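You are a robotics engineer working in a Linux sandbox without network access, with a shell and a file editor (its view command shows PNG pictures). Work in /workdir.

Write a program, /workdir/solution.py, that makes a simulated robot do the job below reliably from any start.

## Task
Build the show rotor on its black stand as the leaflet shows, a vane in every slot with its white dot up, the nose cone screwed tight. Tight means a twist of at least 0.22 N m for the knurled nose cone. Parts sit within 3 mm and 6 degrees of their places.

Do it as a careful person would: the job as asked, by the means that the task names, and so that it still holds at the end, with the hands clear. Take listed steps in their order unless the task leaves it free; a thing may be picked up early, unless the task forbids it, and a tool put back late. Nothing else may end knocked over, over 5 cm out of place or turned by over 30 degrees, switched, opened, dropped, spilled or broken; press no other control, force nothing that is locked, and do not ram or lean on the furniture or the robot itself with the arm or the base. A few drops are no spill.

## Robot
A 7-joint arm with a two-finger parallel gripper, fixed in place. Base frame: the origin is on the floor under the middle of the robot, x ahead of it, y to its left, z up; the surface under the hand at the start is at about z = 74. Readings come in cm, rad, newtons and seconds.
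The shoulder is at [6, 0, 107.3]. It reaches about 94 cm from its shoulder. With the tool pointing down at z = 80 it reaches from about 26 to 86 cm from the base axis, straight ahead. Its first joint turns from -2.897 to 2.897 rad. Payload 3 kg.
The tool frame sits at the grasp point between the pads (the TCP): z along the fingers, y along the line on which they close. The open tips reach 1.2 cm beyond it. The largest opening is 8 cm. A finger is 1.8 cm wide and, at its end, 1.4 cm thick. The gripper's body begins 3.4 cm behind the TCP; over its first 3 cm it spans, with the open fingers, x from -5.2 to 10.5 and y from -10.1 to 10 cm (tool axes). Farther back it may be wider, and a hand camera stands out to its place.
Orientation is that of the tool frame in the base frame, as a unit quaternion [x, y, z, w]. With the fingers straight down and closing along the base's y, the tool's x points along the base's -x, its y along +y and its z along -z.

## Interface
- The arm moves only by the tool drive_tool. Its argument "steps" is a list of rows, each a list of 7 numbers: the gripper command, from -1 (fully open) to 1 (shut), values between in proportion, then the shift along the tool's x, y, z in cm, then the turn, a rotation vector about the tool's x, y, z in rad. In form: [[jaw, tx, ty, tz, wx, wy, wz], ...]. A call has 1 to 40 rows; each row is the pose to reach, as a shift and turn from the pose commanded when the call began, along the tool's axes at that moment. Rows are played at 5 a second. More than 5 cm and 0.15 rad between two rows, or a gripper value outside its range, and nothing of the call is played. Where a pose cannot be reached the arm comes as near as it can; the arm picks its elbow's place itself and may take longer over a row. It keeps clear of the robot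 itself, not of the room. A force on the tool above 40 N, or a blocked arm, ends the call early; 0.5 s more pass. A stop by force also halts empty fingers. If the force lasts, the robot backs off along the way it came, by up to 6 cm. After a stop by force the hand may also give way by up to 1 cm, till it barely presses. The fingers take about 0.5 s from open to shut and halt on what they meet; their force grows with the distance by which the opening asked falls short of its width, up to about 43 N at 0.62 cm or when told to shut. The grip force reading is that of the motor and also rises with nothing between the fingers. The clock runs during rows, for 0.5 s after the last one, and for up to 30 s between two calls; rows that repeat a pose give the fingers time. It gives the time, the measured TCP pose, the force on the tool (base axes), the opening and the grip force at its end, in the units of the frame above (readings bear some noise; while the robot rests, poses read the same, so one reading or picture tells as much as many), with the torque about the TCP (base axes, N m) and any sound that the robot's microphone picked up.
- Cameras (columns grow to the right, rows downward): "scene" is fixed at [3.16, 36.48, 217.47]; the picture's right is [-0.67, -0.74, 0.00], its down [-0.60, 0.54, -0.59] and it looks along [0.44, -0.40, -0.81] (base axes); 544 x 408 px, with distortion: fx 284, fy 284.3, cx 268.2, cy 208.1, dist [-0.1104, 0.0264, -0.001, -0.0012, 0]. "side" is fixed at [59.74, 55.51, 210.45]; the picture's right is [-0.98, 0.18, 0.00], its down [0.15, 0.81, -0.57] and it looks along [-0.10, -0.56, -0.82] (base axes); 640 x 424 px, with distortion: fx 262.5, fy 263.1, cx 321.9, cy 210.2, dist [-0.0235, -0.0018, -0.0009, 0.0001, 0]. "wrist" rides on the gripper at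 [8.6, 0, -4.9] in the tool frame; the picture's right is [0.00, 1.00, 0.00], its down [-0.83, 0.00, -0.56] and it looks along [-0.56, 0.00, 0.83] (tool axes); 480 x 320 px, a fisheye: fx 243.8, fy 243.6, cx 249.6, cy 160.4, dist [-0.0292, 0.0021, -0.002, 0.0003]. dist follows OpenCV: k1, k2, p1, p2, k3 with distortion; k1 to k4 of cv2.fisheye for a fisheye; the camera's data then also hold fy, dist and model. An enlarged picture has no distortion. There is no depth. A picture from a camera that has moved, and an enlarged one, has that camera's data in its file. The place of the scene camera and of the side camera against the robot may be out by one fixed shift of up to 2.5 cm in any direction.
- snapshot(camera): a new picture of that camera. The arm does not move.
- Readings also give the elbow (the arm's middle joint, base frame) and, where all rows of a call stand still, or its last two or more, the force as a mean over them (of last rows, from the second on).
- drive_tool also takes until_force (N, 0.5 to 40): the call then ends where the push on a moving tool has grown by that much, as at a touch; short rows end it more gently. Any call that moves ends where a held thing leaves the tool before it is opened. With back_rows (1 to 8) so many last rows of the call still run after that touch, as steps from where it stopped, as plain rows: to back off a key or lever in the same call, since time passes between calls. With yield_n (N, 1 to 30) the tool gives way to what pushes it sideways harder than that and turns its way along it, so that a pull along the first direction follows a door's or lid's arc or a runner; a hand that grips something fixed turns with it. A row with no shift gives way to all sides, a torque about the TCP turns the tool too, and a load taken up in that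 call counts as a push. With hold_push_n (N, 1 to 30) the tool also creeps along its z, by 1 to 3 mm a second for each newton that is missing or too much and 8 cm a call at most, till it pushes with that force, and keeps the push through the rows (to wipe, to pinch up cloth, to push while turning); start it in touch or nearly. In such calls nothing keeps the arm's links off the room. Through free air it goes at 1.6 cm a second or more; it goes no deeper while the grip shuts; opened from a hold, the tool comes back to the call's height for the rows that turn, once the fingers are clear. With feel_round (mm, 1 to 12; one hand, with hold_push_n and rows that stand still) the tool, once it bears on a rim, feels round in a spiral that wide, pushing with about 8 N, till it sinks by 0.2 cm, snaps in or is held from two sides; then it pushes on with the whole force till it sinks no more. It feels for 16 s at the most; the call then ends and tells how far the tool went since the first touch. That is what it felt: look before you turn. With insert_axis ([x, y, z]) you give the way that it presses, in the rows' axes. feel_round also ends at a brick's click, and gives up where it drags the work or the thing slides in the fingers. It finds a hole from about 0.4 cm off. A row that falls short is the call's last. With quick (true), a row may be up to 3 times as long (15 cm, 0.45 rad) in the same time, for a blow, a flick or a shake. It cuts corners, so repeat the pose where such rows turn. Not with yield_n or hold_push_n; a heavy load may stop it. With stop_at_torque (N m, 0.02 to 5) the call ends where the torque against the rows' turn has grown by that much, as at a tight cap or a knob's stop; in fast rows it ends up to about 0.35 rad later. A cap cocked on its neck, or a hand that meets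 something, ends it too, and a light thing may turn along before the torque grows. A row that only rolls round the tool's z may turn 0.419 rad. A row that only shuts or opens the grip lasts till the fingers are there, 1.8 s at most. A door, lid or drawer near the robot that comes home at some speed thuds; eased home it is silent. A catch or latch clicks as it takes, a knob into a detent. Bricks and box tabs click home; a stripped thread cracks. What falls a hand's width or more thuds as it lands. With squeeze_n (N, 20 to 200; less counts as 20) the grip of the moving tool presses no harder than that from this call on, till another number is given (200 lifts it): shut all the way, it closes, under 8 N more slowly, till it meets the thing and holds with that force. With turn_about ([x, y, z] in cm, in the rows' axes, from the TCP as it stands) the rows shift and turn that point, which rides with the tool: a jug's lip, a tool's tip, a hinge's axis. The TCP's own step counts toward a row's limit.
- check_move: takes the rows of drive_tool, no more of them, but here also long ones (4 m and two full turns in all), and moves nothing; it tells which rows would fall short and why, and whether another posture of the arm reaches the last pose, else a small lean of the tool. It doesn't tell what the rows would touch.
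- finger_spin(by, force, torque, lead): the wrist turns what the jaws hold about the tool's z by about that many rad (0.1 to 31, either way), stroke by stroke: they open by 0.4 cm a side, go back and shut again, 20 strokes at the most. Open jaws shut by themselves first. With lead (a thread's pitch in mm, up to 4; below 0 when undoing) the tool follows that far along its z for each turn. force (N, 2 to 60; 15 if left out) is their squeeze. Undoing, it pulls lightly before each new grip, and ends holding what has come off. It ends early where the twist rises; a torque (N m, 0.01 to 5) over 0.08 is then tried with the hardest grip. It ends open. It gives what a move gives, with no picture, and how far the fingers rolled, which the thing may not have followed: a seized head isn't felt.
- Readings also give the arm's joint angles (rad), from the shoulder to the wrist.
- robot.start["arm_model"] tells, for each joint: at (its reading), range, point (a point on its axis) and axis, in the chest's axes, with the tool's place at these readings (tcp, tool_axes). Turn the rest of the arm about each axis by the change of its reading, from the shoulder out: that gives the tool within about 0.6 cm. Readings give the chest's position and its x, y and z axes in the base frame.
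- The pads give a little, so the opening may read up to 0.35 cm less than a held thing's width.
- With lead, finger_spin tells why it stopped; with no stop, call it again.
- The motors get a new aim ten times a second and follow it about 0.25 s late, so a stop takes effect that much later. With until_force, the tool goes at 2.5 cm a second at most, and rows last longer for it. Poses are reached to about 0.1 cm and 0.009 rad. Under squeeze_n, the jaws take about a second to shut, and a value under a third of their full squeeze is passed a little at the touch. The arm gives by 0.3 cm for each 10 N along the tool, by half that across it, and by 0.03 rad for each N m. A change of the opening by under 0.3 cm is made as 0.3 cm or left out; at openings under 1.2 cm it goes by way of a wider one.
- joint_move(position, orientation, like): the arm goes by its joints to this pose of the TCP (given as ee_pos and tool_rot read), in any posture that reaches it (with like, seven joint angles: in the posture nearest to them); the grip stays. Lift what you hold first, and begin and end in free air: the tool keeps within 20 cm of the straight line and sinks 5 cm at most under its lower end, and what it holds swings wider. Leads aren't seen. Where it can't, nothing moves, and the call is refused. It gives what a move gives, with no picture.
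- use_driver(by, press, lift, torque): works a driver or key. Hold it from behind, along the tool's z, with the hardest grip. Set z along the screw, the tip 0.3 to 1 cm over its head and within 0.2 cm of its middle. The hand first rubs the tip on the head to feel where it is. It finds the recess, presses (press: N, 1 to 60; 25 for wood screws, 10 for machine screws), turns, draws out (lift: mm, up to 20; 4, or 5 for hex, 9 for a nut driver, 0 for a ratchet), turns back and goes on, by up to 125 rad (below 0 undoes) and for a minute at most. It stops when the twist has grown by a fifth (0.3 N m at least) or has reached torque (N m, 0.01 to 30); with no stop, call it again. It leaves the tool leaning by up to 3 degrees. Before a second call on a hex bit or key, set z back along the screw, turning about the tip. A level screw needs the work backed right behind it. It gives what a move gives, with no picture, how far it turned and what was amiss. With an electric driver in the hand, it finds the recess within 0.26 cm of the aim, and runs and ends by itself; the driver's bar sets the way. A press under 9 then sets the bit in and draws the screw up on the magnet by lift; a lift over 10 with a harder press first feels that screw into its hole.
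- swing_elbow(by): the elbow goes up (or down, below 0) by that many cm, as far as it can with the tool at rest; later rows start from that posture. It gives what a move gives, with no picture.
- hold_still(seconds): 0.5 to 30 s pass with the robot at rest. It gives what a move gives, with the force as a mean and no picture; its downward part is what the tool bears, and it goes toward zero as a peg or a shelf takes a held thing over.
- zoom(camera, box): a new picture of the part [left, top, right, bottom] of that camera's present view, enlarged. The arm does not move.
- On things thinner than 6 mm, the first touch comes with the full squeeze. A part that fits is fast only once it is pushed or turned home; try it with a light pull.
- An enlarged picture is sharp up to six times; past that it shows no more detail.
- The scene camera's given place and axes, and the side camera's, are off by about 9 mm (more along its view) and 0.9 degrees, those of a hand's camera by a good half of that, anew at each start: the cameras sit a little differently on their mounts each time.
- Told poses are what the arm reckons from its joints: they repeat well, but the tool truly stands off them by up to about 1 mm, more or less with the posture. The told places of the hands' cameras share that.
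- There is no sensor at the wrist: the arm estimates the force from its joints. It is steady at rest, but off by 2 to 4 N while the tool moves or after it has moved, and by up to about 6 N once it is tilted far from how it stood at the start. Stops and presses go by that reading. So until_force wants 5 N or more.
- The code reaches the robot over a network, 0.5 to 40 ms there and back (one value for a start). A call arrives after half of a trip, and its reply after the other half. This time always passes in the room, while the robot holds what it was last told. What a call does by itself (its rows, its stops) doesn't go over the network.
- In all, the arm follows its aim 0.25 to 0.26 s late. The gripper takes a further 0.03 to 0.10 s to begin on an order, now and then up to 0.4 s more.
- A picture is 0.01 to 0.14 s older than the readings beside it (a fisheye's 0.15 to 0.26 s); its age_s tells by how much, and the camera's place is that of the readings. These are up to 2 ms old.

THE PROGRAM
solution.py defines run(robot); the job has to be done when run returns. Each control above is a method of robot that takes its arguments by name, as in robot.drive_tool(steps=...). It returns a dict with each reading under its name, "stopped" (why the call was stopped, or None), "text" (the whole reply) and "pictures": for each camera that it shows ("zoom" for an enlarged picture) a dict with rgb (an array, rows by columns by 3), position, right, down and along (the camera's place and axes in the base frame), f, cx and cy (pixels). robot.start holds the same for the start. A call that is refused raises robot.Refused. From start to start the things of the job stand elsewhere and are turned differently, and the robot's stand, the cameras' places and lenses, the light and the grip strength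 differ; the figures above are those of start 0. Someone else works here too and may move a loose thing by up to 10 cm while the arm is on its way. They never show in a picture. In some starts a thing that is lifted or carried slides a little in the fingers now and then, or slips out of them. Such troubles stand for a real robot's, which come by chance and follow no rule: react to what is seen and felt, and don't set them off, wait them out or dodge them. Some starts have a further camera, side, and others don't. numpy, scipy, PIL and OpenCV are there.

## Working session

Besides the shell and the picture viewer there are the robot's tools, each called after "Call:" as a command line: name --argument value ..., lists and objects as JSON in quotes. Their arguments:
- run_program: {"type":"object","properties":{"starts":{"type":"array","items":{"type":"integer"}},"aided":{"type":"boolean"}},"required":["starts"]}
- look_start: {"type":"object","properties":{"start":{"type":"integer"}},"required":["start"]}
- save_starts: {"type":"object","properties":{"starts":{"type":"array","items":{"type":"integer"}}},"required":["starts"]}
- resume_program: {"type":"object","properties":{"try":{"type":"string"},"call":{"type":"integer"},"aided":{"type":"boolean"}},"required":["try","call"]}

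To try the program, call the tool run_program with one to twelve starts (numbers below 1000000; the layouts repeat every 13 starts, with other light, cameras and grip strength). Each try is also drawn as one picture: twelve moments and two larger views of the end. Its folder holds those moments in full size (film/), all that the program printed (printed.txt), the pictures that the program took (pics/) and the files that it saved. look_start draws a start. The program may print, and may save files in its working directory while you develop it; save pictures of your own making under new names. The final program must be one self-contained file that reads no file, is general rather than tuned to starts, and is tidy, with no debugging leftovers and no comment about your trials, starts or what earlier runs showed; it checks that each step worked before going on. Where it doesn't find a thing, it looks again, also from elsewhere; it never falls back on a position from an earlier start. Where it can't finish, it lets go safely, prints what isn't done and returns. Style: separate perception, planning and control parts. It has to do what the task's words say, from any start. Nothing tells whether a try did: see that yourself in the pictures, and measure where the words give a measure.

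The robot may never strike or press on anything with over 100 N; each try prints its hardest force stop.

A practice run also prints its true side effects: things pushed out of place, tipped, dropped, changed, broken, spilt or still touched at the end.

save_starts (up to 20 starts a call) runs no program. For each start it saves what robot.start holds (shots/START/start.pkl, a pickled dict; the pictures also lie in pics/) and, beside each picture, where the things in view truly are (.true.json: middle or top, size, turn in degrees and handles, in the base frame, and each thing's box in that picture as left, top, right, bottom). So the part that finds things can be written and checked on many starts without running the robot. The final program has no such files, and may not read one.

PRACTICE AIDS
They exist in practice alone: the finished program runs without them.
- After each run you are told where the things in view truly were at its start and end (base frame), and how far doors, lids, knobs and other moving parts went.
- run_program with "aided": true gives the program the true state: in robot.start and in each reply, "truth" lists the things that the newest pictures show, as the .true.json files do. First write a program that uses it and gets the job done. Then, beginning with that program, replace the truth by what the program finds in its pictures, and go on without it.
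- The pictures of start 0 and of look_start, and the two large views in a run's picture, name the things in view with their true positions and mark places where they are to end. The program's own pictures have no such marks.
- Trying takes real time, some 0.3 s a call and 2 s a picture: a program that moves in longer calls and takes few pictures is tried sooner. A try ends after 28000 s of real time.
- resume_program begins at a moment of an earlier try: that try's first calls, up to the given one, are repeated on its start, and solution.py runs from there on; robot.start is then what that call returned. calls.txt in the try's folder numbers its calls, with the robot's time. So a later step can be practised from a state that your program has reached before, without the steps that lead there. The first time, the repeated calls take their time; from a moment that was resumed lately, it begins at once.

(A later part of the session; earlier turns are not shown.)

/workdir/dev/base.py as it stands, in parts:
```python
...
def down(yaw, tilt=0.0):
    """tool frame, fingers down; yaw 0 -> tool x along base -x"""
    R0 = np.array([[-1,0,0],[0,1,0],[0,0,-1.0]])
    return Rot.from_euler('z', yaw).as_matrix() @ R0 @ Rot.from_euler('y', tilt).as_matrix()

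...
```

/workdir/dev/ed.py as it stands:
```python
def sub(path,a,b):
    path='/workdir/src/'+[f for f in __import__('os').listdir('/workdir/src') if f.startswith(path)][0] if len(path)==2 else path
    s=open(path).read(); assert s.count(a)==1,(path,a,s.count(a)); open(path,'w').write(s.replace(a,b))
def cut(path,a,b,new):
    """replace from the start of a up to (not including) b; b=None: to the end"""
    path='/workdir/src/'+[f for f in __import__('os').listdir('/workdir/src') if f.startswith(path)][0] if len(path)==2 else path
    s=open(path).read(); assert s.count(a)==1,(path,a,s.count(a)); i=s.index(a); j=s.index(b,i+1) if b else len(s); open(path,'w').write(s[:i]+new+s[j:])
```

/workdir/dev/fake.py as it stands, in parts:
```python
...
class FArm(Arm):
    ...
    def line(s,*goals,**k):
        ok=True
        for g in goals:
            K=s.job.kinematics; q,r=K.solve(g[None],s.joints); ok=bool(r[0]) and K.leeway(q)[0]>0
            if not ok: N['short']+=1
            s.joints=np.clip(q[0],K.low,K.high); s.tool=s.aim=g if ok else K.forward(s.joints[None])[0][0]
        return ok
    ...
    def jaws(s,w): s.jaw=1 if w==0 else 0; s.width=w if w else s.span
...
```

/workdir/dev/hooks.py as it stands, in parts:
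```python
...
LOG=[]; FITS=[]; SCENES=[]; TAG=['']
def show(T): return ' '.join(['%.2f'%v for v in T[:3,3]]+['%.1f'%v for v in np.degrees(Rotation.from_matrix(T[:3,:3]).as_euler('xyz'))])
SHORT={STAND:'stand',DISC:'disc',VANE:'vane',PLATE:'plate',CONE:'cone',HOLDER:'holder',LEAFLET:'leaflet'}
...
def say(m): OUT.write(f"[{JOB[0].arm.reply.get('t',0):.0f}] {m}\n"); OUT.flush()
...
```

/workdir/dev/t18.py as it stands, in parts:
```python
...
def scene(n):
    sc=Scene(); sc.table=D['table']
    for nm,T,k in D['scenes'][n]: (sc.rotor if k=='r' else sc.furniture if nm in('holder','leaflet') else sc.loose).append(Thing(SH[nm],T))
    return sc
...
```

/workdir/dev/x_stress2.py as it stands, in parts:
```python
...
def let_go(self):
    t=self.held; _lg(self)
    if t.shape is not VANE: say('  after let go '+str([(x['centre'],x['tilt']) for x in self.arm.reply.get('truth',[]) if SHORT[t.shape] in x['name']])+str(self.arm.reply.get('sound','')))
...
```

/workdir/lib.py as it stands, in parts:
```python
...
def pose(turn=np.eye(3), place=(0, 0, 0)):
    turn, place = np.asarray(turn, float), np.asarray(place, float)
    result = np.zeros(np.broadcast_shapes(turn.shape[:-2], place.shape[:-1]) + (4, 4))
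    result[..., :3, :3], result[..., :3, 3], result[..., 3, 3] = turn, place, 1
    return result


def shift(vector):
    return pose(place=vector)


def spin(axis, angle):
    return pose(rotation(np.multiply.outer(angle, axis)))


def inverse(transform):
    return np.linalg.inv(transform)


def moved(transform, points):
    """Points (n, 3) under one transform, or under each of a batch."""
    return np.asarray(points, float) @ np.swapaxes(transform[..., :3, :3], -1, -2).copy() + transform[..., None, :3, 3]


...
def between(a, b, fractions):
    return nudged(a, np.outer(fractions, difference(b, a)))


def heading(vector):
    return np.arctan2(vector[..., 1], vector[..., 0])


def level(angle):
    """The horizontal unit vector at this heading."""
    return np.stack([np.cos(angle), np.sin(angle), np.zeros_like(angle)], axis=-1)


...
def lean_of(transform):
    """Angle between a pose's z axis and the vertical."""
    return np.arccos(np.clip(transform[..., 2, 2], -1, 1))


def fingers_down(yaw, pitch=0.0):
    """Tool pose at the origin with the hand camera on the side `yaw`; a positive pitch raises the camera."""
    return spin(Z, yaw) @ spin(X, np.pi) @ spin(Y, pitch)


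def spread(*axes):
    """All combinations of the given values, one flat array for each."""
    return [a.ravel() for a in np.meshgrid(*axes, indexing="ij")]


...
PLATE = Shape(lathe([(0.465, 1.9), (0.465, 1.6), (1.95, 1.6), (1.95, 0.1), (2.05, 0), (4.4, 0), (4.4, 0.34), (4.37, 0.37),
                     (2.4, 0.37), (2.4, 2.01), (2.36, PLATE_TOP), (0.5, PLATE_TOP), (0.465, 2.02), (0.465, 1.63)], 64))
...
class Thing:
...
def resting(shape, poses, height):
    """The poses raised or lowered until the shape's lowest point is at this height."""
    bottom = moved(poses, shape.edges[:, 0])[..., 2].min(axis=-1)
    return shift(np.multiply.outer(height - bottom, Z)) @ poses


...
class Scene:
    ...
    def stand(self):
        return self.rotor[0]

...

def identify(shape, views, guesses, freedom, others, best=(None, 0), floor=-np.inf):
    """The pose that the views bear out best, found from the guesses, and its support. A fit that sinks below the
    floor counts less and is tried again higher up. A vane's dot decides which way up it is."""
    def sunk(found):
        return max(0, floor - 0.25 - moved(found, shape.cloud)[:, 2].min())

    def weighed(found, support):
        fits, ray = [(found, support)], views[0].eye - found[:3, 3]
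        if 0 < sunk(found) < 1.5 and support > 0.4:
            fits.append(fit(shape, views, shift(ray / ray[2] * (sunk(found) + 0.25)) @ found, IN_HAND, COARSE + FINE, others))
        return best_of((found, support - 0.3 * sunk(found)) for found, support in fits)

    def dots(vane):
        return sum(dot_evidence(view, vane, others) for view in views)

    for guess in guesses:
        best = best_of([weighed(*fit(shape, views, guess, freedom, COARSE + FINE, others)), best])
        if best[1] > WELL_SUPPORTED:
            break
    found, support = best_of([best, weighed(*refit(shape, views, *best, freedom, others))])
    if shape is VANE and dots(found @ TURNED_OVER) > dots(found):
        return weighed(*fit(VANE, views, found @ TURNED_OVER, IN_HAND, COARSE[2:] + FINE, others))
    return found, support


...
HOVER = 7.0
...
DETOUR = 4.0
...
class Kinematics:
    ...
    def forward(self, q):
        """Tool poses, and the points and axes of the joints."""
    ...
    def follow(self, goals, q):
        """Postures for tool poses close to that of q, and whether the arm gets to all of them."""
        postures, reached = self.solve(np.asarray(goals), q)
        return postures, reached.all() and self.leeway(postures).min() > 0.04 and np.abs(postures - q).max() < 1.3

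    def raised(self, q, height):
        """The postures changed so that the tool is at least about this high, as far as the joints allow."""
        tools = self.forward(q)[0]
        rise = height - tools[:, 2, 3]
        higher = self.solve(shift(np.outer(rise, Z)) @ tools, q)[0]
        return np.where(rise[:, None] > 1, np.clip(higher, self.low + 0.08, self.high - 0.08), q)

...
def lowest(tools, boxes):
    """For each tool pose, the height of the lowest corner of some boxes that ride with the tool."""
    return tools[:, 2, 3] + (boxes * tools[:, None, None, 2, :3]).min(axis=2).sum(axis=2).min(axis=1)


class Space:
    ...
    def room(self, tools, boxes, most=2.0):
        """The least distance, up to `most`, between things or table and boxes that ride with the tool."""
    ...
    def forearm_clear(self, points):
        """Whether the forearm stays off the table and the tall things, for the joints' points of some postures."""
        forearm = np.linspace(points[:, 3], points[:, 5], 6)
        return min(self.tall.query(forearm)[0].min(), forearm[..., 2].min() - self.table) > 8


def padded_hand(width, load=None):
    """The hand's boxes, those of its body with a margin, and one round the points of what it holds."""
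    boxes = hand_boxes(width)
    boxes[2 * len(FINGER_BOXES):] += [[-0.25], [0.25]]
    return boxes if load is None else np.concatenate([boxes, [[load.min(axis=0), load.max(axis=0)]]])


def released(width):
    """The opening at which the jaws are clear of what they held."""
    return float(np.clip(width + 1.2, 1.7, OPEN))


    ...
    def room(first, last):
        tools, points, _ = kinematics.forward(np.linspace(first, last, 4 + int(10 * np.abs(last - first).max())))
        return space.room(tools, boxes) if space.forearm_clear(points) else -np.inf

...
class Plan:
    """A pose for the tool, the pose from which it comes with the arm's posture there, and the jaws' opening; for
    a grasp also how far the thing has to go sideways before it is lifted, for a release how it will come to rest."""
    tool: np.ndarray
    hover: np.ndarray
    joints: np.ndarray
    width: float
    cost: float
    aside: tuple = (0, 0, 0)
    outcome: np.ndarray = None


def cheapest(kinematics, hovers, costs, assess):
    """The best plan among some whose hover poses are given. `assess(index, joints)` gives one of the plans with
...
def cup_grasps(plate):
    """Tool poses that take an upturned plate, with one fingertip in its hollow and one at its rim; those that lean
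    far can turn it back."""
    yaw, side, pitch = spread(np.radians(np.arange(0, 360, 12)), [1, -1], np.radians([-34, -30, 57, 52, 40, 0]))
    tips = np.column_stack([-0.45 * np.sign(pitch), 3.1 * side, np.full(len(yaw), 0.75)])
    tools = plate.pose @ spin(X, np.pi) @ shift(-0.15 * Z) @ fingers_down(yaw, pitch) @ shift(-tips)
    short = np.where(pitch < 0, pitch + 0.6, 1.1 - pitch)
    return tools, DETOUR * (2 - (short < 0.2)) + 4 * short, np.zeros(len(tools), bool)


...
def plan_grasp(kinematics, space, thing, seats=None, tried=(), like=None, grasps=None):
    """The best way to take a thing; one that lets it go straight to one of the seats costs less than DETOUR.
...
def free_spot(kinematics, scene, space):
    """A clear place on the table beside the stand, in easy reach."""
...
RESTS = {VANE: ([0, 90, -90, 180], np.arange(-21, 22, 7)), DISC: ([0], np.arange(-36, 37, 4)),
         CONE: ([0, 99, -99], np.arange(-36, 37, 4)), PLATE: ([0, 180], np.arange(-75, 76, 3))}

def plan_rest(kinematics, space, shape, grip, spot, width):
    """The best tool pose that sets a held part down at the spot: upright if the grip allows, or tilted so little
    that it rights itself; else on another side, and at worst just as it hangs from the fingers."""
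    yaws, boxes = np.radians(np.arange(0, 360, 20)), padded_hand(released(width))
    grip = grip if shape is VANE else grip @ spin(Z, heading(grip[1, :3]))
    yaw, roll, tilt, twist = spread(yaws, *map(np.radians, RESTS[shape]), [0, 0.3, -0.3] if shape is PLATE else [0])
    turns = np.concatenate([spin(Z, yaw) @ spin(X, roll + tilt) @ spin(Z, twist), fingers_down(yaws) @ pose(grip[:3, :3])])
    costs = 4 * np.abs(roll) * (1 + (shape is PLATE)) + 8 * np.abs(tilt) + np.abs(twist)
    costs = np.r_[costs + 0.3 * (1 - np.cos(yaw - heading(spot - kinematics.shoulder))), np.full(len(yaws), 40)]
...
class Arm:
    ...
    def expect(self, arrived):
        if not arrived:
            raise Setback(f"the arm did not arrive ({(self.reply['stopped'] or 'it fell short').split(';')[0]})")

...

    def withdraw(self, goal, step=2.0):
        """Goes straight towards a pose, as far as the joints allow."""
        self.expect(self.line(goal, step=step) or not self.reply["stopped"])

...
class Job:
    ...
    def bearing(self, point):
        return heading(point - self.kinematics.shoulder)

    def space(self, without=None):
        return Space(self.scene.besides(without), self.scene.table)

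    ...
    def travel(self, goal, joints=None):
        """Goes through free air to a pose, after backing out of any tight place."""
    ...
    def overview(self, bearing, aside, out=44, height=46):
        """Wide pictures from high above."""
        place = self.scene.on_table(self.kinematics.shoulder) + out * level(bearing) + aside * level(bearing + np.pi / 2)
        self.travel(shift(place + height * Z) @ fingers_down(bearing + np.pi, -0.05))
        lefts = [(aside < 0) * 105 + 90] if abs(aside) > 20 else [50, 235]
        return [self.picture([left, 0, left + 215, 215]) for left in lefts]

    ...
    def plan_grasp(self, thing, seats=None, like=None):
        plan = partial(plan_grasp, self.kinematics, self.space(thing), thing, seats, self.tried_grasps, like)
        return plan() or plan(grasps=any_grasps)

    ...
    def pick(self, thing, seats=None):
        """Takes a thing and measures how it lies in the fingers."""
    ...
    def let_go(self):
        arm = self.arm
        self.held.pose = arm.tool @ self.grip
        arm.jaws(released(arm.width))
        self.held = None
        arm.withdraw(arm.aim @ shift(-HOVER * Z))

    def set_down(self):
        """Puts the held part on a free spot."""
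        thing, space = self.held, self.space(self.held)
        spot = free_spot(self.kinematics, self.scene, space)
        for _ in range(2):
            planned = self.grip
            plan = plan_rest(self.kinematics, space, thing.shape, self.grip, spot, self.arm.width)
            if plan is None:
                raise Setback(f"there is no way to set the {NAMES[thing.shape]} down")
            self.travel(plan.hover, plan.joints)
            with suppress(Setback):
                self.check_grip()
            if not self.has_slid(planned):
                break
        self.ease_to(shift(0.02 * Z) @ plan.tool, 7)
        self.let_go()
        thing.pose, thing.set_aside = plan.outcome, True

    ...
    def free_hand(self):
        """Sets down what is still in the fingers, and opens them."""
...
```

```bash
cd /workdir && cat dev/mkres.py dev/x_stress2.py dev/x_drop.py; cat dev/hooks.py; cat build.sh; cat dev/f.sh
```

```text
"""mkres.py RUN MOUNTED_COUNT 'DROPS dict' SEED : builds solution.py that resumes RUN after that many things sit on the rotor"""
from dv import *
import re,base64,subprocess
run,cnt,drops,seed=sys.argv[1],int(sys.argv[2]),sys.argv[3],sys.argv[4]
D,L=load(run); txt=open(f'/workdir/runs/{run}/dev.txt').read()
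n=int(re.findall(rf'#(\d+) MOUNTED {cnt-1} yes',txt)[0]) if cnt>1 else int(re.findall(r'survey #(\d+)',txt)[0])
call=[int(l.split()[0]) for l in open(f'/workdir/runs/{run}/calls.txt') if 'zoom' in l][n]
w=D['log'][n]['pic']; lens=pickle.load(open('/workdir/shots/0/start.pkl','rb'))['pictures']['wrist']
import json,glob
j=json.load(open(sorted(glob.glob(f'/workdir/runs/{run}/pics/*wrist*.json'))[0])) if glob.glob(f'/workdir/runs/{run}/pics/*wrist*.json') else {}
st=dict(start=D['start'],mount=D['mount'],cast=D['cast'],table=D['table'],scene=D['scenes'][n+1])
tail=f'''
import base64,pickle
ST=pickle.loads(base64.b64decode({base64.b64encode(pickle.dumps(st))!r}))
DROPS={drops}; SEED={seed}
_init=Job.__init__
def _resumed(self,robot):
    r=robot.hold_still(seconds=.5); r['pictures']=robot.snapshot(camera='wrist')['pictures']
    robot.start={{**ST['start'],**r}}; _init(self,robot); self.kinematics=Kinematics(ST['start'])
    self.lens.mount,self.lens.cast,self.scene.table=ST['mount'],ST['cast'],ST['table']; self.arm.jaw=1-2*self.arm.width/8; sc=self.scene
    SH={{v:k for k,v in SHORT.items()}}
    for nm,T,k in ST['scene']: (sc.rotor if k=='r' else sc.furniture if nm in('holder','leaflet') else sc.loose).append(Thing(SH[nm],T))
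Job.__init__=_resumed
Job.get_bearings=lambda s:None
'''
open('/tmp/res_tail.py','w').write(tail)
subprocess.run(['./build.sh','dev/hooks.py','dev/x_drop.py','dev/x_stress2.py','/tmp/res_tail.py',*sys.argv[5:]],cwd='/workdir'); print('resume',run,'call',call)

def truths(job):
    r=job.arm.robot.snapshot(camera='scene'); return [t for t in r.get('truth',[]) if any(k in t['name'] for k in ('vane','disc','plate','cone')) and 'holder' not in t['name'] and 'tray' not in t['name']]
def let_fall(job,target,height,tilt):
    arm=job.arm; rng=RNG[0]
    for turn in (0,.7,-.7,1.5,-1.5,2.3,-2.3):
        goal=spin(Z,turn)@pose(arm.aim[:3,:3])@spin(Y,tilt); part=point_of(goal@job.grip,job.held.shape.middle)
        goal=shift(job.scene.on_table(target)+height*Z-part)@goal
        try: job.travel(goal); break
        except Setback as e:
            if 'left the tool' in str(e): raise
    else: return False
    arm.jaws(min(8,arm.width+2)); job.held=None; say(f'DROPPED at {target[:2].round(1)} r {np.linalg.norm((target-job.scene.stand.middle)[:2]):.1f} h {height:.1f} tilt {tilt:.2f}'); return True
_carry=Job.carry
def carry(self,seats):
    if RNG[0] is None: RNG[0]=np.random.default_rng(int(self.lens.focal*1000)+SEED)
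    thing=self.held; rng=RNG[0]; d=DROPS.get(thing.shape); st=self.scene.stand.middle
    if d and (mode:=d.pop(0)):
        how,r,h,tilt=mode; target=st+r*level(heading(thing.middle-st)+rng.normal()*.6)
        if (let_fall(self,target,h,tilt) if how=='d' else fling(self,target,h)):
            self.held=thing; self.arm.robot.hold_still(seconds=1); raise Setback('flung')
    return _carry(self,seats)
Job.carry=carry
_sv=Job.survey
def survey(self,*a,**k):
    _sv(self,*a,**k); T=truths(self); st=self.scene.stand.middle; things=self.scene.loose+self.scene.rotor[1:]
    for t in T:
        c=np.array(t['centre']); m=[x for x in things if SHORT[x.shape] in t['name']]; e=min([np.linalg.norm(x.middle-c) for x in m]+[99]); r=np.linalg.norm((c-st)[:2])
        if e>1.5 or t['tilt']>12 or (r<14 and c[2]<79) or (SHORT[self.missing[0]] in t['name'] and 'vane' not in t['name']): say(f'  truth {t["name"]} {c} tilt {t["tilt"]} yaw {t["yaw"]} r {r:.1f} err {e:.1f}')
Job.survey=survey
class Enough(Exception): pass
BAD=[0]; _ts=Job.take_stock
def take_stock(self,attempt):
    BAD[0]+=1
    if BAD[0]>4: raise Enough
    _ts(self,min(attempt,BAD[0]))
Job.take_stock=take_stock
_c2=Job.carry
def carry2(self,seats): BAD[0]=0; return _c2(self,seats)
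Job.carry=carry2
_lg=Job.let_go
def let_go(self):
    t=self.held; _lg(self)
    if t.shape is not VANE: say('  after let go '+str([(x['centre'],x['tilt']) for x in self.arm.reply.get('truth',[]) if SHORT[t.shape] in x['name']])+str(self.arm.reply.get('sound','')))
Job.let_go=let_go
_run2=run
def run(robot):
    try: _run2(robot)
    except Enough: print('ENOUGH')

import os
RNG=[None]
def truth_of(r,name): return [t for t in r.get('truth',[]) if name in t['name']]
def fling(job,target,height):
    """drops the held part near the target while moving"""
    arm=job.arm; rng=RNG[0]; d=unit((target-job.held.middle)*(1,1,0))
    for turn in (0,.7,-.7,1.5,-1.5,2.3,-2.3):
        goal=spin(Z,turn)@pose(arm.aim[:3,:3]); part=point_of(goal@job.grip,job.held.shape.middle)
        goal=shift(job.scene.on_table(target)+height*Z-9*d-part)@goal
        try: job.travel(goal); break
        except Setback as e:
            if 'left the tool' in str(e): raise
    else: return False
    v=arm.aim[:3,:3].T@d*rng.uniform(3,4.9); j=1-2*min(8,arm.width+1.5)/8
    arm._read(arm.robot.drive_tool(steps=[[1 if k<2 else j,*(v*min(k,3)),0,0,0] for k in range(1,6)])); arm.aim=arm.tool; arm.jaw=j; job.held=None
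    say(f'FLUNG at {target[:2].round(1)} r {np.linalg.norm((target-job.scene.stand.middle)[:2]):.1f} h {height:.1f}'); return True


import pickle, time, sys, traceback
np.set_printoptions(precision=3,suppress=True,linewidth=170)
LOG=[]; FITS=[]; SCENES=[]; TAG=['']
def show(T): return ' '.join(['%.2f'%v for v in T[:3,3]]+['%.1f'%v for v in np.degrees(Rotation.from_matrix(T[:3,:3]).as_euler('xyz'))])
SHORT={STAND:'stand',DISC:'disc',VANE:'vane',PLATE:'plate',CONE:'cone',HOLDER:'holder',LEAFLET:'leaflet'}
_vi=View.__init__
def _view(self,picture,lens,place,width):
    _vi(self,picture,lens,place,width); self.no=len(LOG); pic=dict(picture); pic['rgb']=cv2.imencode('.png',pic['rgb'])[1]
    LOG.append(dict(pic=pic,place=np.array(place),width=width,tag=TAG[0])); SCENES.append([(SHORT[t.shape],t.pose.copy(),'r' if t in JOB[0].scene.rotor else 'h' if t is JOB[0].held else 'l') for t in JOB[0].scene.things])
View.__init__=_view
JOB=[None]; _ji=Job.__init__
def _job(self,robot): _ji(self,robot); JOB[0]=self
Job.__init__=_job
OUT=open('dev.txt','w')
def say(m): OUT.write(f"[{JOB[0].arm.reply.get('t',0):.0f}] {m}\n"); OUT.flush()
def _wrap(cls,name,fmt,pre=None):
    f=getattr(cls,name)
    def g(self,*a,**k):
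        if pre:
            m=pre(self,a,k)
            if m: say(m)
        r=f(self,*a,**k); m=fmt and fmt(self,r,a,k)
        if m: say(m)
        return r
    setattr(cls,name,g)
_fit=fit
def fit(shape,views,guess,freedom,slacks,others=()):
    r=_fit(shape,views,guess,freedom,slacks,others); FITS.append((SHORT[shape],[v.no for v in views],guess,r[0],r[1],freedom)); return r
def last(name):
    s=[f[4] for f in FITS if f[0]==name and f[1]==[len(LOG)-1]]
    return '' if not s else '%.2f'%s[0] if len(s)==1 else '%.2f>%.2f(%d)'%(s[0],max(s),len(s))
def tag(t):
    def pre(s,a,k): TAG[0]=t
    return pre
_si=Setback.__init__
def _setback(self,*a): _si(self,*a); say(f'!! #{len(LOG)-1} {a[0]} <{" ".join(f.name for f in traceback.extract_stack()[-5:-1] if f.name!="g")}> '+(last(SHORT[JOB[0].held.shape]) if JOB[0].held else ''))
Setback.__init__=_setback
_wrap(Job,'overview',None,tag('survey')); _wrap(Job,'calibrate',lambda s,r,a,k:'cal '+show(s.scene.stand.pose),tag('cal'))
_wrap(Job,'find_stand',None,tag('first')); _wrap(Job,'pick',None,tag('pick'))
_wrap(Job,'survey',lambda s,r,a,k:f'survey #{len(LOG)-1} '+' '.join(f'{SHORT[t.shape][0]}({t.middle[0]:.0f},{t.middle[1]:.0f})' for t in s.scene.loose+s.scene.furniture))
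_so=sits_on
def sits_on(seat,shape,view,others):
    r=_so(seat,shape,view,others); say(f' #{view.no} MOUNTED {len(others)} '+('yes' if r is not None else 'NO')+f' sup {last(SHORT[shape])}'); return r
_wrap(Arm,'screw',lambda s,r,a,k:f'  screw {s.reply["stopped"]} rolled {s.reply.get("fingers rolled")} z {s.tool[2,3]} {[k for k in s.reply if "sound" in k or "hear" in k]}')
_wrap(Job,'set_down',None,lambda s,a,k:' set down')
_wrap(Job,'plan_grasp',lambda s,r,a,k:(r is None and f'  no grasp {SHORT[a[0].shape]} {show(a[0].pose)}') or (len(a)>2 and r.cost>1.5 and f'  grasp cost {r.cost:.1f}'))
_sw=Arm.swing
def _swing(self,goal,joints):
    try: return _sw(self,goal,joints)
    except self.robot.Refused as e: say(f'  REFUSED {str(e)[:150]} from {self.joints.round(2)} to {joints.round(2)}'); raise
Arm.swing=_swing
_wrap(Scene,'inspect',lambda s,r,a,k:f' #{a[1].no} inspect {SHORT[a[0].shape]} {r} {show(a[0].pose)} sup {last(SHORT[a[0].shape])}')
_wrap(Job,'check_grip',lambda s,r,a,k:f' #{r.no} grip {show(inverse(s.grip)@spin(X,np.pi))} w {s.arm.width} sup {last(SHORT[s.held.shape])} z {s.held.pose[2,3]-s.scene.table:.2f}')
_wrap(Job,'line_up',lambda s,r,a,k:f'  lined up: base {FITS[-1][4]:.2f} corr {difference(r[0],s.arm.aim).round(2)} q {s.arm.joints.round(1)}')
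_wrap(Arm,'line',lambda s,r,a,k:(not r) and f'  line {str(s.reply["stopped"])[:50]} off {difference(s.tool,a[-1]).round(2)} F {s.force} T {s.reply["torque"]} q {s.joints.round(2)}')
_wrap(Arm,'swing',lambda s,r,a,k:(not r) and f'  swing {s.reply["stopped"]} off {difference(s.tool,a[0]).round(2)} q {s.joints.round(2)} like {a[1].round(2)}')
_run=run
def run(robot):
    try: _run(robot)
    finally:
        job=JOB[0]
        pickle.dump(dict(log=LOG,fits=FITS,scenes=SCENES,mount=job.lens.mount,cast=job.lens.cast,table=job.scene.table,start={k:v for k,v in robot.start.items() if k!='pictures'},things=[(SHORT[t.shape],t.pose) for t in job.scene.things]),open('log.pkl','wb'))
#!/bin/sh
# build.sh [dev tail ...] : solution.py = src/p*.py + tails ; lib.py = the same without tails
cd /workdir && cat src/p*.py > lib.py && cat lib.py "$@" > solution.py
#!/bin/sh
# f.sh RUN : the unusual lines of a dev log
grep -vE ' grip |lined up|MOUNTED [0-9]+ |screw|viewpoint is out|inspect .* True .* sup [0-9.]*$|set down|grasp cost|line stopped .* off \[ *-?0\.[01]?[0-9]? +-?0\.[01]?[0-9]? +-?0\.[01]?[0-9]? ' /workdir/runs/$1/dev.txt | awk '/truth/{e=$NF+0; k=$2$3$4$5$6$7; if(seen[k]++ && e<1.5) next; if($1==t0 && e<1.5) next} /cal /{t0=$1} {print}' | sed 's/the commanded pose.*//; s/(the readings.*//; s/  */ /g; s/ l([0-9].*//; s/stopped in row//; s/the force on the tool//; s/ T \[.*//; s/truth rotor/T/' | cut -c1-130
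```

```bash
cd /workdir && wc -l runs/029_start30/dev.txt runs/029_start30/calls.txt; cut -c1-200 runs/029_start30/dev.txt | head -150
```

```text
   93 runs/029_start30/dev.txt
  661 runs/029_start30/calls.txt
  754 total
[441]  #0 inspect plate True 55.90 35.12 73.69 -0.2 -0.3 -1.3 sup 0.80
[451]  #1 grip -0.06 -0.03 1.84 0.0 -11.5 -103.1 w 4.78 sup 0.56>0.80(2) z 7.43
[455] FLUNG at [65.7 24.5] r 8.9 h 13.6
[455] !! #1 flung <mount lower carry2 carry> 0.56>0.80(2)
[461]  #2 MOUNTED 12 NO sup 0.32>0.38(13)
[478] !! #7 a viewpoint is out of reach <take_stock take_stock face_rotor travel> 
[486] survey #11 p(63,27) c(37,24) l(89,22) h(66,41) h(66,2)
[486]   truth locking plate [63.4 27.2 75. ] tilt 180 yaw -18.0 r 8.5 err 0.3
[486]   no grasp plate 63.22 27.32 75.85 179.8 0.3 0.8
[522]  #12 inspect vane True 59.37 23.68 79.47 0.5 6.5 55.0 sup 0.69
[528]  #13 grip 2.77 -0.00 1.88 -5.1 -14.7 179.3 w 0.43 sup 0.54>0.74(2) z 11.94
[528]  set down
[533]  #14 grip 2.75 -0.00 1.90 -5.2 -14.8 179.4 w 0.43 sup 0.78 z 3.97
[538]   no grasp plate 63.22 27.32 75.85 179.8 0.3 0.8
[543]  #15 inspect vane True 60.68 21.87 79.34 0.9 5.8 17.4 sup 0.69
[550]  #16 grip 3.17 -0.01 1.87 -7.0 -26.5 -179.0 w 0.46 sup 0.48>0.81(2) z 11.93
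[550]  set down
[553]  #17 grip 3.17 -0.01 1.88 -7.0 -26.5 -179.0 w 0.44 sup 0.81 z 4.02
[567]  #18 inspect plate True 63.22 27.27 75.94 179.9 0.0 -1.4 sup 0.88
[567]   grasp cost 4.5
[577]   line stopped in row 5: the held thing left the tool; th off [-0.01  0.03 -0.    0.    0.   -0.  ] F [-0.8  1.4  0.3] T [-0.24, -0.06, 0.14] q [ 0.41  0.93  0.07  1.21  0.09  1.52 -2.88]
[577] !! #18 the arm did not arrive (stopped in row 5: the held thing left the tool) <pick withdraw expect> 0.88
[585]  #19 MOUNTED 10 NO sup 0.14>0.21(14)
[618] survey #29 v(44,4) v(43,36) p(63,30) c(37,24) l(89,22) h(66,42) h(66,2)
[618]   truth locking plate [63.5 29.9 75. ] tilt 180 yaw -48.0 r 10.7 err 0.5
[657]  #30 inspect plate True 63.34 29.98 76.01 179.8 -0.1 1.2 sup 0.88
[657]   grasp cost 4.6
[664]  #31 grip 0.17 -3.08 -0.71 179.2 -30.1 0.8 w 2.5 sup 0.73 z 9.16
[664]  set down
[678]  #32 grip 0.34 -3.07 -0.77 178.9 -32.1 0.7 w 2.47 sup 0.80 z 8.11
[684]   after let go [([52.2, -11.9, 79.3], 62)]
[696]  #33 inspect vane True 39.99 33.85 73.92 -0.2 1.2 37.1 sup 0.70
[701]   line stopped in row 4: the force on the tool changed by off [ 0.41  0.34  2.18 -0.   -0.   -0.  ] F [-0.3 -0.2 -0.6] T [-0.22, -0.08, 0.09] q [0.75 0.52 0.02 2.17 0.02 0.66 0.1 ]
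[702] !! #33 the fingers met something <fetch pick descend> 
[706]  #34 MOUNTED 10 NO sup 0.13>0.20(13)
[814] survey #56 v(43,33) v(44,4) p(67,37) c(36,24) l(89,23) h(66,42) h(66,2)
[814]   truth locking plate [35.9 36.2 75. ] tilt 180 yaw -120.0 r 26.4 err 31.2
[814]   truth rotor vane [43.3 33.3 74.9] tilt 90 yaw 46.0 r 18.8 err 0.2
[850]  #57 inspect plate False 67.14 36.55 73.79 0.0 0.0 -0.5 sup 0.20>0.43(46)
[850] !! #57 the locking plate is not where it was <pick approach inspect> 
[858]  #58 MOUNTED 10 NO sup 0.10>0.19(14)
[874] !! #63 a viewpoint is out of reach <take_stock take_stock face_rotor travel> 
[886] survey #69 v(43,33) v(44,4) p(36,36) c(36,24) l(89,23) h(66,42) h(66,2)
[886]   truth locking plate [35.9 36.2 75. ] tilt 180 yaw -120.0 r 26.4 err 0.2
[886]   truth rotor vane [43.3 33.3 74.9] tilt 90 yaw 46.0 r 18.8 err 0.3
[920]  #70 inspect vane True 40.20 31.40 74.86 90.1 1.8 46.2 sup 0.79
[920]  #71 inspect plate True 35.83 36.03 75.94 179.9 0.1 -2.0 sup 0.79
[920]   grasp cost 8.2
[927]  #72 grip 3.21 0.40 1.40 -16.5 89.0 76.6 w 6.37 sup 0.77 z 8.19
[927]  set down
[929]  #73 grip 3.23 0.56 1.42 -11.9 88.3 79.8 w 6.36 sup 0.76 z 4.78
[942]  #74 inspect vane True 47.33 38.63 75.10 90.5 2.7 60.6 sup 0.75
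[942]   grasp cost 4.1
[948]  #75 grip 3.12 0.62 1.25 -0.9 -66.6 -87.5 w 6.36 sup 0.75 z 8.15
[948]  set down
[952]  #76 grip 3.14 0.74 1.28 -1.8 -68.0 -87.6 w 6.36 sup 0.76 z 4.15
[962]  #77 inspect vane True 48.13 38.21 73.94 0.4 1.4 57.4 sup 0.56>0.75(2)
[970]  #78 grip 2.93 0.01 1.61 -5.0 -10.1 179.4 w 0.44 sup 0.71 z 7.20
[973]  #79 grip 2.96 0.03 1.59 -5.2 -10.2 179.7 w 0.44 sup 0.76 z 10.06
[975]  #80 grip 2.95 0.03 1.59 -5.4 -10.3 179.9 w 0.44 sup 0.78 z 7.92
[978]  #81 grip 2.95 0.03 1.58 -5.3 -10.4 179.9 w 0.44 sup 0.77 z 7.66
[978]   lined up: base 0.74 corr [ 0.03 -0.1  -0.13 -0.    0.   -0.  ] q [0.3 0.6 0.  1.8 0.1 0.9 0. ]
[982]  #82 grip 2.99 0.03 1.56 -5.8 -9.7 179.9 w 0.44 sup 0.70 z 5.42
[985]  #83 MOUNTED 10 yes sup 0.70
[988]  #84 inspect vane True 40.74 4.44 73.93 0.5 1.5 0.2 sup 0.74
[995]  #85 grip 2.84 0.03 1.57 -4.6 -10.8 179.6 w 0.44 sup 0.78 z 7.16
[1000]  #86 grip 2.86 0.03 1.54 -4.6 -10.4 179.6 w 0.44 sup 0.77 z 10.01
[1001]  #87 grip 2.85 0.03 1.56 -4.7 -10.2 179.5 w 0.44 sup 0.79 z 7.91
[1004]  #88 grip 2.85 0.03 1.55 -4.6 -10.3 179.6 w 0.44 sup 0.82 z 7.70
[1004]   lined up: base 0.24 corr [ 0.03 -0.02 -0.17 -0.   -0.   -0.01] q [ 0.4  0.6  0.   1.8 -0.   0.9 -0.4]
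[1008]  #89 grip 2.89 0.05 1.50 -4.7 -10.4 180.0 w 0.44 sup 0.69 z 5.42
[1011]  #90 MOUNTED 11 yes sup 0.70
[1017]  #91 inspect plate True 35.77 36.30 76.01 179.9 0.0 -1.0 sup 0.89
[1017]   grasp cost 4.1
[1023]  #92 grip 2.96 -0.62 -0.71 179.5 -33.9 73.2 w 2.46 sup 0.77 z 9.15
[1023]  set down
[1037]  #93 grip 3.00 -0.62 -0.73 179.5 -33.7 72.6 w 2.45 sup 0.78 z 8.04
[1043]   line None off [-0.96 -4.88 -1.09  0.   -0.   -0.  ] F [ 3.  -1.6 -2.3] T [-0.25, -0.36, -0.21] q [ 1.    1.57 -0.08  0.43 -0.53  2.39 -0.28]
[1043]   after let go [([43.0, 38.5, 78.4], 56)]
[1049]  #94 inspect plate False 43.79 39.58 73.83 0.0 0.0 177.2 sup 0.13>0.27(46)
[1049] !! #94 the locking plate is not where it was <pick approach inspect> 
[1059]  #95 MOUNTED 12 NO sup 0.28>0.35(13)
[1079] !! #100 a viewpoint is out of reach <take_stock take_stock face_rotor travel> 
[1087] survey #104 p(41,33) c(37,24) l(89,23) h(66,42) h(66,2)
[1087]   truth locking plate [40.8 32.9 75. ] tilt 180 yaw 179.0 r 20.5 err 0.3
[1125]  #105 inspect plate True 40.77 32.94 76.01 -180.0 -0.1 -1.9 sup 0.88
[1125]   grasp cost 4.1
[1132]  #106 grip -2.60 1.77 -0.69 -180.0 -34.1 60.1 w 2.47 sup 0.70 z 9.18
[1132]  set down
[1149]  #107 grip -2.84 1.70 -0.87 -173.1 -35.8 59.6 w 2.36 sup 0.29>0.81(3) z 8.39
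[1163]  #108 grip -2.84 1.72 -0.87 -173.0 -35.7 59.1 w 2.36 sup 0.79 z 8.22
[1168]   line None off [-4.29 -1.14 -1.43  0.   -0.01 -0.  ] F [ 0.6 -0.4 -0.3] T [-0.24, 0.03, 0.28] q [0.6  1.52 0.07 0.47 0.42 2.32 0.44]
[1168]   after let go [([45.2, 36.7, 78.4], 65)]
```

```bash
cd /workdir && cp -r src src_bak_1215 && PYTHONPATH=dev:$PYTHONPATH python3 - <<'EOF'
from ed import *
sub('p4','def identify(shape, views, guesses, freedom, others, best=(None, 0), floor=-np.inf):','def identify(shape, views, guesses, freedom, others, best=(None, -np.inf), floor=-np.inf):')
sub('p5','''    a grasp also how far the thing has to go sideways before it is lifted, for a release how it will come to rest."""''',
'''    a grasp also how far the thing has to go sideways before it is lifted, for a release the hand's way back and
    how the thing will come to rest."""''')
sub('p5','''    outcome: np.ndarray = None
''','''    way_back: tuple = ()
    outcome: np.ndarray = None
''')
sub('p5','''    """Tool poses that take an upturned plate, with one fingertip in its hollow and one at its rim; those that lean
    far can turn it back."""
    yaw, side, pitch = spread(np.radians(np.arange(0, 360, 12)), [1, -1], np.radians([-34, -30, 57, 52, 40, 0]))''',
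'''    """Tool poses that take an upturned plate, with one fingertip in its hollow and one at its rim; those with the
    camera low can turn it back."""
    yaw, side, pitch = spread(np.radians(np.arange(0, 360, 12)), [1, -1], np.radians([-34, -30, 0, 25, 40, 55]))''')
sub('p5','''    short = np.where(pitch < 0, pitch + 0.6, 1.1 - pitch)
    return tools, DETOUR * (2 - (short < 0.2)) + 4 * short, np.zeros(len(tools), bool)''',
'''    return tools, np.where(pitch < 0, DETOUR + 4 * (pitch + 0.6), 2 * DETOUR + pitch), np.zeros(len(tools), bool)''')
cut('p5','def plan_rest(',None,'''def way_back(tool, hooked):
    """The poses by which the open hand leaves what it has set down. A plate that leans on a finger in its hollow
    slides off once the fingers point down."""
    if not hooked:
        return tool @ shift([-HOVER * Z])
    yaw = heading(tool[:3, 2])
    return shift(tool[:3, 3] - np.outer([4.5, 10], level(yaw)) - 1.2 * Z) @ fingers_down(yaw, 0.25)


def plan_rest(kinematics, space, shape, grip, spot, width):
    """The best tool pose that sets a held part down at the spot: upright if the grip allows, or tilted so little
    that it rights itself; else on another side, and at worst just as it hangs from the fingers."""
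    yaws, boxes = np.radians(np.arange(0, 360, 20)), padded_hand(released(width))
    grip = grip if shape is VANE else grip @ spin(Z, heading(grip[1, :3]))
    yaw, roll, tilt, twist = spread(yaws, *map(np.radians, RESTS[shape]), [0, 0.3, -0.3] if shape is PLATE else [0])
    turns = np.concatenate([spin(Z, yaw) @ spin(X, roll + tilt) @ spin(Z, twist), fingers_down(yaws) @ pose(grip[:3, :3])])
    costs = 4 * np.abs(roll) * (1 + (shape is PLATE)) + 8 * np.abs(tilt) + np.abs(twist)
    costs = np.r_[costs + 0.3 * (1 - np.cos(yaw - heading(spot - kinematics.shoulder))), np.full(len(yaws), 40)]
    yaw, tilt = np.r_[yaw, yaws], np.r_[tilt, 0 * yaws]
    poses = resting(shape, shift(spot) @ turns @ shift(-shape.middle), space.table)
    tools = poses @ inverse(grip)
    usable = np.flatnonzero((tools[:, 2, 2] < (-0.15 if shape is PLATE else -0.55)) & (lowest(tools, boxes) > space.table - 1.5))

    def outcome(k):
        foot = shift(min(moved(poses[k], shape.cloud), key=lambda point: point[2]))
        return resting(shape, foot @ spin(level(yaw[k]), -tilt[k]) @ inverse(foot) @ poses[k], space.table)

    def assess(index, joints):
        k = usable[index]
        rested = Thing(shape, outcome(k))
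        for drop in (0, 0.2, 0.4, 0.8, 1.5):
            tool = shift(drop * Z) @ tools[k]
            back = way_back(tool, shape is PLATE and grip[2, 2] > 0 and rested.pose[2, 2] > 0)
            way = np.array([tool, *between(tool, back[0], [0.3, 0.6]), *back])
            if space.room(way, boxes, 0.5) > 0.15:
                postures, reached = kinematics.trace(way, joints)
                if not reached or not space.forearm_clear(kinematics.forward(postures)[1]):
                    break
                again = plan_grasp(kinematics, space, rested)
                hard = again is None or again.cost > 1.5 + DETOUR * (lean_of(rested.pose) > 0.8)
                return Plan(tool, shift(4 * Z) @ tools[k], joints, width, 2 * drop + 6 * (drop > 0.5) + 2 * hard,
                            way_back=back, outcome=rested.pose)
        return None

    return cheapest(kinematics, shift(4 * Z) @ tools[usable], costs[usable], assess)

''')
sub('p5','''    def raised(self, q, height):''','''    def trace(self, goals, q):
        """As `follow`, for tool poses that the arm goes through one after the other."""
        postures, reached = [q], True
        for goal in goals:
            (posture,), reached = self.follow([goal], postures[-1])
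            postures.append(posture)
            if not reached:
                break
        return np.array(postures[1:]), reached

    def raised(self, q, height):''')
sub('p6','''    def withdraw(self, goal, step=2.0):
        """Goes straight towards a pose, as far as the joints allow."""
        self.expect(self.line(goal, step=step) or not self.reply["stopped"])''','''    def withdraw(self, *goals, step=2.0):
        """Goes straight through the poses, as far as the joints allow."""
        self.expect(self.line(*goals, step=step) or not self.reply["stopped"])''')
sub('p7','''    def let_go(self):
        arm = self.arm''','''    def let_go(self, way):
        """Opens the jaws and leaves by a way that is given from the tool's pose."""
        arm = self.arm''')
sub('p7','''        arm.withdraw(arm.aim @ shift(-HOVER * Z))

    def set_down''','''        arm.withdraw(*(arm.aim @ way))

    def set_down''')
sub('p7','''        self.let_go()
        thing.pose''','''        self.let_go(inverse(plan.tool) @ plan.way_back)
        thing.pose''')
sub('p7','''            self.let_go()
            mounted''','''            self.let_go(shift([-HOVER * Z]))
            mounted''')
EOF
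sed -i 's/^def let_go(self):/def let_go(self,way):/; s/t=self.held; _lg(self)/t=self.held; _lg(self,way)/' dev/x_stress2.py
cat dev/t49.py; cat dev/fake.py | head -120; grep -n "zoom" runs/029_start30/calls.txt | sed -n '91,92p'
```

```text
"""planning for flipped plates"""
from dv import *
for run in ('026_start30','027_start30','028_start30'):
    D,L=load(run); K=kin(D); t,n0,n1,n2,n3=D['truth'][-1]; sc=scene_at(D,n0); p=[x for x in sc.loose if x.shape is PLATE][0]
    p.pose=resting(PLATE,shift(np.array(t['centre']))@spin(X,np.pi),sc.table)
    for _ in range(3):
        sp=Space(sc.besides(p),sc.table); t0=time.time(); g=plan_grasp(K,sp,p,seats_on(sc.rotor))
        print(run,show(p.pose),'\n  grasp',g and (show(g.tool),round(g.cost,2),round(g.width,2),g.aside,g.joints.round(2)),'%.0fs'%(time.time()-t0))
        if not g or lean_of(p.pose)<1: break
        t0=time.time(); grip=inverse(g.tool)@p.pose; r=plan_rest(K,sp,PLATE,grip,free_spot(K,sc,sp),g.width-1.3)
        print('  rest',r and (show(r.tool),round(r.cost,2),np.degrees(lean_of(r.tool@grip)).round(),r.joints.round(2),K.forward(r.joints[None])[1][0,5]),'%.0fs'%(time.time()-t0)); p.pose=r.outcome
"""fake.py DROP_P SEED layouts... : the job's planning on a kinematic stand-in"""
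from dv import *
import collections
P=float(sys.argv[1]); seed=int(sys.argv[2])
class FArm(Arm):
    def __init__(s,job,start):
        s.job=job; s.jaw=-1; s.width=8; s.joints=np.array(start['joint angles']); s.tool=s.aim=job.kinematics.forward(s.joints[None])[0][0]; s.reply={'stopped':None}
        s.robot=type('R',(),{'Refused':KeyError})
    def line(s,*goals,**k):
        ok=True
        for g in goals:
            K=s.job.kinematics; q,r=K.solve(g[None],s.joints); ok=bool(r[0]) and K.leeway(q)[0]>0
            if not ok: N['short']+=1
            s.joints=np.clip(q[0],K.low,K.high); s.tool=s.aim=g if ok else K.forward(s.joints[None])[0][0]
        return ok
    def swing(s,g,j):
        K=s.job.kinematics; T=K.forward(np.linspace(s.joints,j,20))[0][:,:3,3]
        if T[:,2].min()<min(T[0,2],T[-1,2])-4 or np.linalg.norm(np.cross(T-T[0],unit(T[-1]-T[0])),axis=1).max()>18: N['refused']+=1; raise KeyError('far')
        N['swing']+=1; s.joints=j; s.tool=s.aim=g; return True
    def jaws(s,w): s.jaw=1 if w==0 else 0; s.width=w if w else s.span
    def screw(s,*a): s.jaw=0; return 16,False
class F(Job):
    def __init__(s,D,n):
        s.kinematics=kin(D); s.arm=FArm(s,D['start']); s.lens=D['lens']; s.scene=scene_at(D,n); s.held=s.grip=None; s.tried_grasps=[]; s.tight=False
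        s.scene.find_parts([load_[i] for i in range(2,6)],ORDER); s.arm.span=1
    def get_bearings(s): pass
    def inspect(s,t): N['inspect']+=1
    def approach(s,t,seats):
        p=Job.approach(s,t,seats); s.arm.span=pinch(p.tool,t,False)[1]; N['pick']+=1; return p
    def check_grip(s,guesses=None,radius=None):
        t=s.held; t.pose=s.arm.tool@s.grip
        if guesses and t.shape is VANE and rng.random()<P:
            for _ in range(200):
                T=resting(VANE,upright(t.middle+np.r_[rng.normal(size=2)*5,0],rng.uniform(0,7))@spin(X,np.radians(rng.choice([0,90,-90,90,-90,180])))@shift(-VANE.middle),s.scene.table)
                if cKDTree(np.vstack([o.cloud for o in s.scene.besides(t)])).query(moved(T,VANE.cloud))[0].min()>0.15: t.pose=T; break
            t.measured=True; t.set_aside=False; s.scene.loose[s.scene.loose.index(t)]=Thing(t.shape,t.pose,True); s.held=None; s.arm.width=0; N['drop']+=1; raise Setback('drop')
    def let_go(s):
        t=s.held; Job.let_go(s)
        if t.pose[2,3]<s.scene.table+4 and t.shape is VANE:
            c=[resting(VANE,upright(t.middle,heading(t.pose[:3,0]))@spin(X,r)@shift(-VANE.middle),s.scene.table) for r in np.radians([0,90,-90,180])]
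            t.pose=min(c,key=lambda T:apart(T,t.pose)[1])
    def line_up(s,seat): g=shift(CLEAR[s.held.shape]*Z)@seat@inverse(s.grip); s.arm.reach(g); return g,seat
    def seated(s,shape,seats,others): return Thing(shape,seats[0]) if not s.stock else None
    stock=False
    def take_stock(s,a): s.stock=True; Job.take_stock(s,a); s.stock=False
    def twist_home(s): return True
    def look(s,*a): return 0
    def survey(s,views=(),close_views=(),first=0): s.picture=lambda b:b; s.look_round(*SURVEYS[first%3])
import io,contextlib
for L_ in map(int,sys.argv[3:]):
    run=f'014_start{L_}' if L_ else '011'; D,load_=load(run); n=int(open(f'/workdir/runs/{run}{"" if L_ else "_start0"}/dev.txt').read().split('survey #')[1].split()[0])+1 if L_ else 12
    N=collections.Counter(); rng=np.random.default_rng(seed*100+L_); job=F(D,n); t0=time.time(); o=io.StringIO()
    try:
        with contextlib.redirect_stdout(o): job.build()
        res='ok'
    except Setback as e: res=f'FAILED {len(job.missing)}'; pickle.dump([(NAMES[t.shape],t.pose,t in job.scene.rotor) for t in job.scene.things],open(f'/tmp/fake{seed}_{L_}.pkl','wb'))
    print(L_,res,dict(N),dict(collections.Counter(l[9:50] for l in o.getvalue().split('\n') if l and 'drop' not in l)),'%.0fs'%(time.time()-t0),flush=True)
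277:277 369.1 s zoom
279:279 370.8 s zoom
```

```bash
cd /workdir && cat > dev/x_lab.py <<'EOF'

def run(robot):
    job=Job(robot); arm=job.arm; sc=job.scene; rng=np.random.default_rng(SEED); K=job.kinematics
    plate=[t for t in sc.loose if t.shape is PLATE][0]
    def truth():
        robot.hold_still(seconds=1)
        for cam in ('scene','wrist'):
            t=[t for t in robot.snapshot(camera=cam).get('truth',[]) if 'plate' in t['name']]
            if t: return t[0]
    def sync():
        t=truth()
        if t is None:
            job.overview(job.bearing(sc.stand.middle)+.8,0); t=truth()
        plate.pose=resting(PLATE,shift(np.array(t['centre']))@spin(X,np.pi*(t['tilt']>90)),sc.table); plate.measured=False
        if plate not in sc.loose: sc.loose.append(plate)
        job.tried_grasps=[]; say(f'TRUTH {t["centre"]} tilt {t["tilt"]}'); return t
    try:
      for trial in range(TRIALS):
        try:
            if sync()['tilt']<90:
                job.pick(plate); sp=job.space(plate); spot=free_spot(K,sc,sp)+rng.normal(size=3)*(2,2,0)
                T=shift(spot+13*Z)@fingers_down(np.radians(np.arange(0,360,20)))@spin(Y,np.radians(100)+np.arcsin(inverse(job.grip)[2,0]))
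                q,c=K.postures(T); c=c+np.array([np.inf if not sp.forearm_clear(K.forward(q[[i]])[1]) or sp.room(T[[i]],padded_hand(6))<1 else 0 for i in range(len(T))])
                i=c.argmin(); say(f'turn over cost {c[i]:.1f}'); job.travel(T[i],q[i]); arm.jaws(7); job.held=None; arm.withdraw(shift(8*Z)@arm.aim)
                job.overview(job.bearing(sc.stand.middle),0)
                if sync()['tilt']<90: continue
            say('FLIP'); job.pick(plate); say(f'  picked'); job.set_down(); say(f'  outcome {show(plate.pose)} q {arm.joints.round(2)}')
            arm.withdraw(shift(8*Z)@arm.aim)
        except Setback as e:
            with suppress(Setback): job.free_hand()
            job.overview(job.bearing(sc.stand.middle),0)
      sync()
    finally:
        pickle.dump(dict(log=LOG,fits=FITS,scenes=SCENES,mount=job.lens.mount,cast=job.lens.cast,table=job.scene.table,start={k:v for k,v in robot.start.items() if k!='pictures'},things=[(SHORT[t.shape],t.pose) for t in job.scene.things]),open('log.pkl','wb'))
TRIALS=6
EOF
sed -i 's/def let_go(s):/def let_go(s,way):/; s/t=s.held; Job.let_go(s)/t=s.held; Job.let_go(s,way)/' dev/fake.py
./build.sh && cd dev && timeout 500 python3 t49.py; cd .. && python3 dev/mkres.py 021_start30 12 "{}" 1 dev/x_lab.py
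```

```text
026_start30 [ 51.8    39.6    75.877 180.      0.      0.   ] 
  grasp (array([  48.947,   40.542,   76.602,  180.   ,   30.   , -108.   ]), np.float64(4.38), np.float64(4.09), (np.float64(0.0), np.float64(0.0), np.float64(0.0)), array([ 0.8 ,  0.43,  0.  ,  2.23,  1.57,  0.22, -1.97])) 0s
  rest (array([  42.72 ,   39.478,   78.734,  129.731,  -68.212, -106.408]), np.float64(11.12), np.float64(75.0), array([0.67, 1.28, 0.  , 0.84, 0.39, 2.31, 0.05]), array([60.715, 43.273, 95.686])) 8s
026_start30 [ 46.18   38.156  73.827   0.      0.    102.811] 
  grasp (array([  46.18 ,   38.156,   75.647,  180.   ,    0.   , -120.   ]), np.float64(0.0), np.float64(6.1), (np.float64(0.0), np.float64(0.0), np.float64(0.0)), array([ 0.76,  0.42,  0.  ,  2.2 , -0.  ,  0.51, -0.29])) 0s
027_start30 [ 58.3    38.4    75.877 180.      0.      0.   ] 
  grasp (array([ 60.901,  39.919,  76.602, 180.   ,  30.   , -60.   ]), np.float64(4.39), np.float64(4.07), (np.float64(0.0), np.float64(0.0), np.float64(0.0)), array([ 0.47,  0.75,  0.  ,  1.64,  0.68,  0.91, -2.09])) 0s
  rest (array([  45.868,   36.863,   78.821, -123.591,  -70.281, -159.335]), np.float64(11.18), np.float64(72.0), array([ 0.95,  1.25,  0.  ,  0.93, -0.54,  2.25, -0.15]), array([45.868, 56.094, 94.289])) 7s
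027_start30 [ 43.872  39.803  73.827  -0.      0.    177.189] 
  grasp (array([  43.872,   39.803,   75.647, -180.   ,    0.   , -135.   ]), np.float64(0.0), np.float64(6.09), (np.float64(0.0), np.float64(0.0), np.float64(0.0)), array([ 0.81,  0.41,  0.  ,  2.22, -0.  ,  0.51,  0.02])) 0s
028_start30 [ 62.9    29.2    75.877 180.      0.      0.   ] 
  grasp (array([  60.001,   30.286,   76.591, -180.   ,  -40.   , -108.   ]), np.float64(13.11), np.float64(3.91), (np.float64(6.0), np.float64(0.0), np.float64(0.0)), array([ 0.67,  1.06,  0.  ,  1.06, -0.36,  1.63, -0.49])) 1s
  rest (array([ 44.956,  37.913,  76.591, 180.   , -40.   , 130.   ]), np.float64(25.13), np.float64(180.0), array([0.61, 0.53, 0.  , 2.11, 0.99, 0.87, 0.68]), array([ 45.897,  28.163, 100.84 ])) 6s
028_start30 [ 42.498  36.03   75.877 180.      0.     40.   ] 
  grasp (array([  45.48 ,   35.941,   76.602, -180.   ,   30.   ,  -92.   ]), np.float64(4.33), np.float64(4.13), (np.float64(0.0), np.float64(0.0), np.float64(0.0)), array([ 0.7 ,  0.33,  0.  ,  2.38,  1.42,  0.39, -2.17])) 0s
  rest (array([  45.841,   36.87 ,   78.813, -123.591,  -70.281, -159.335]), np.float64(11.18), np.float64(72.0), array([ 0.95,  1.25,  0.  ,  0.93, -0.54,  2.25, -0.15]), array([45.846, 56.099, 94.283])) 4s
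028_start30 [ 43.872  39.803  73.827  -0.      0.    177.189] 
  grasp (array([  43.872,   39.803,   75.647, -180.   ,    0.   , -135.   ]), np.float64(0.0), np.float64(6.09), (np.float64(0.0), np.float64(0.0), np.float64(0.0)), array([ 0.81,  0.41,  0.  ,  2.22, -0.  ,  0.51,  0.02])) 0s
resume 021_start30 call 322
```

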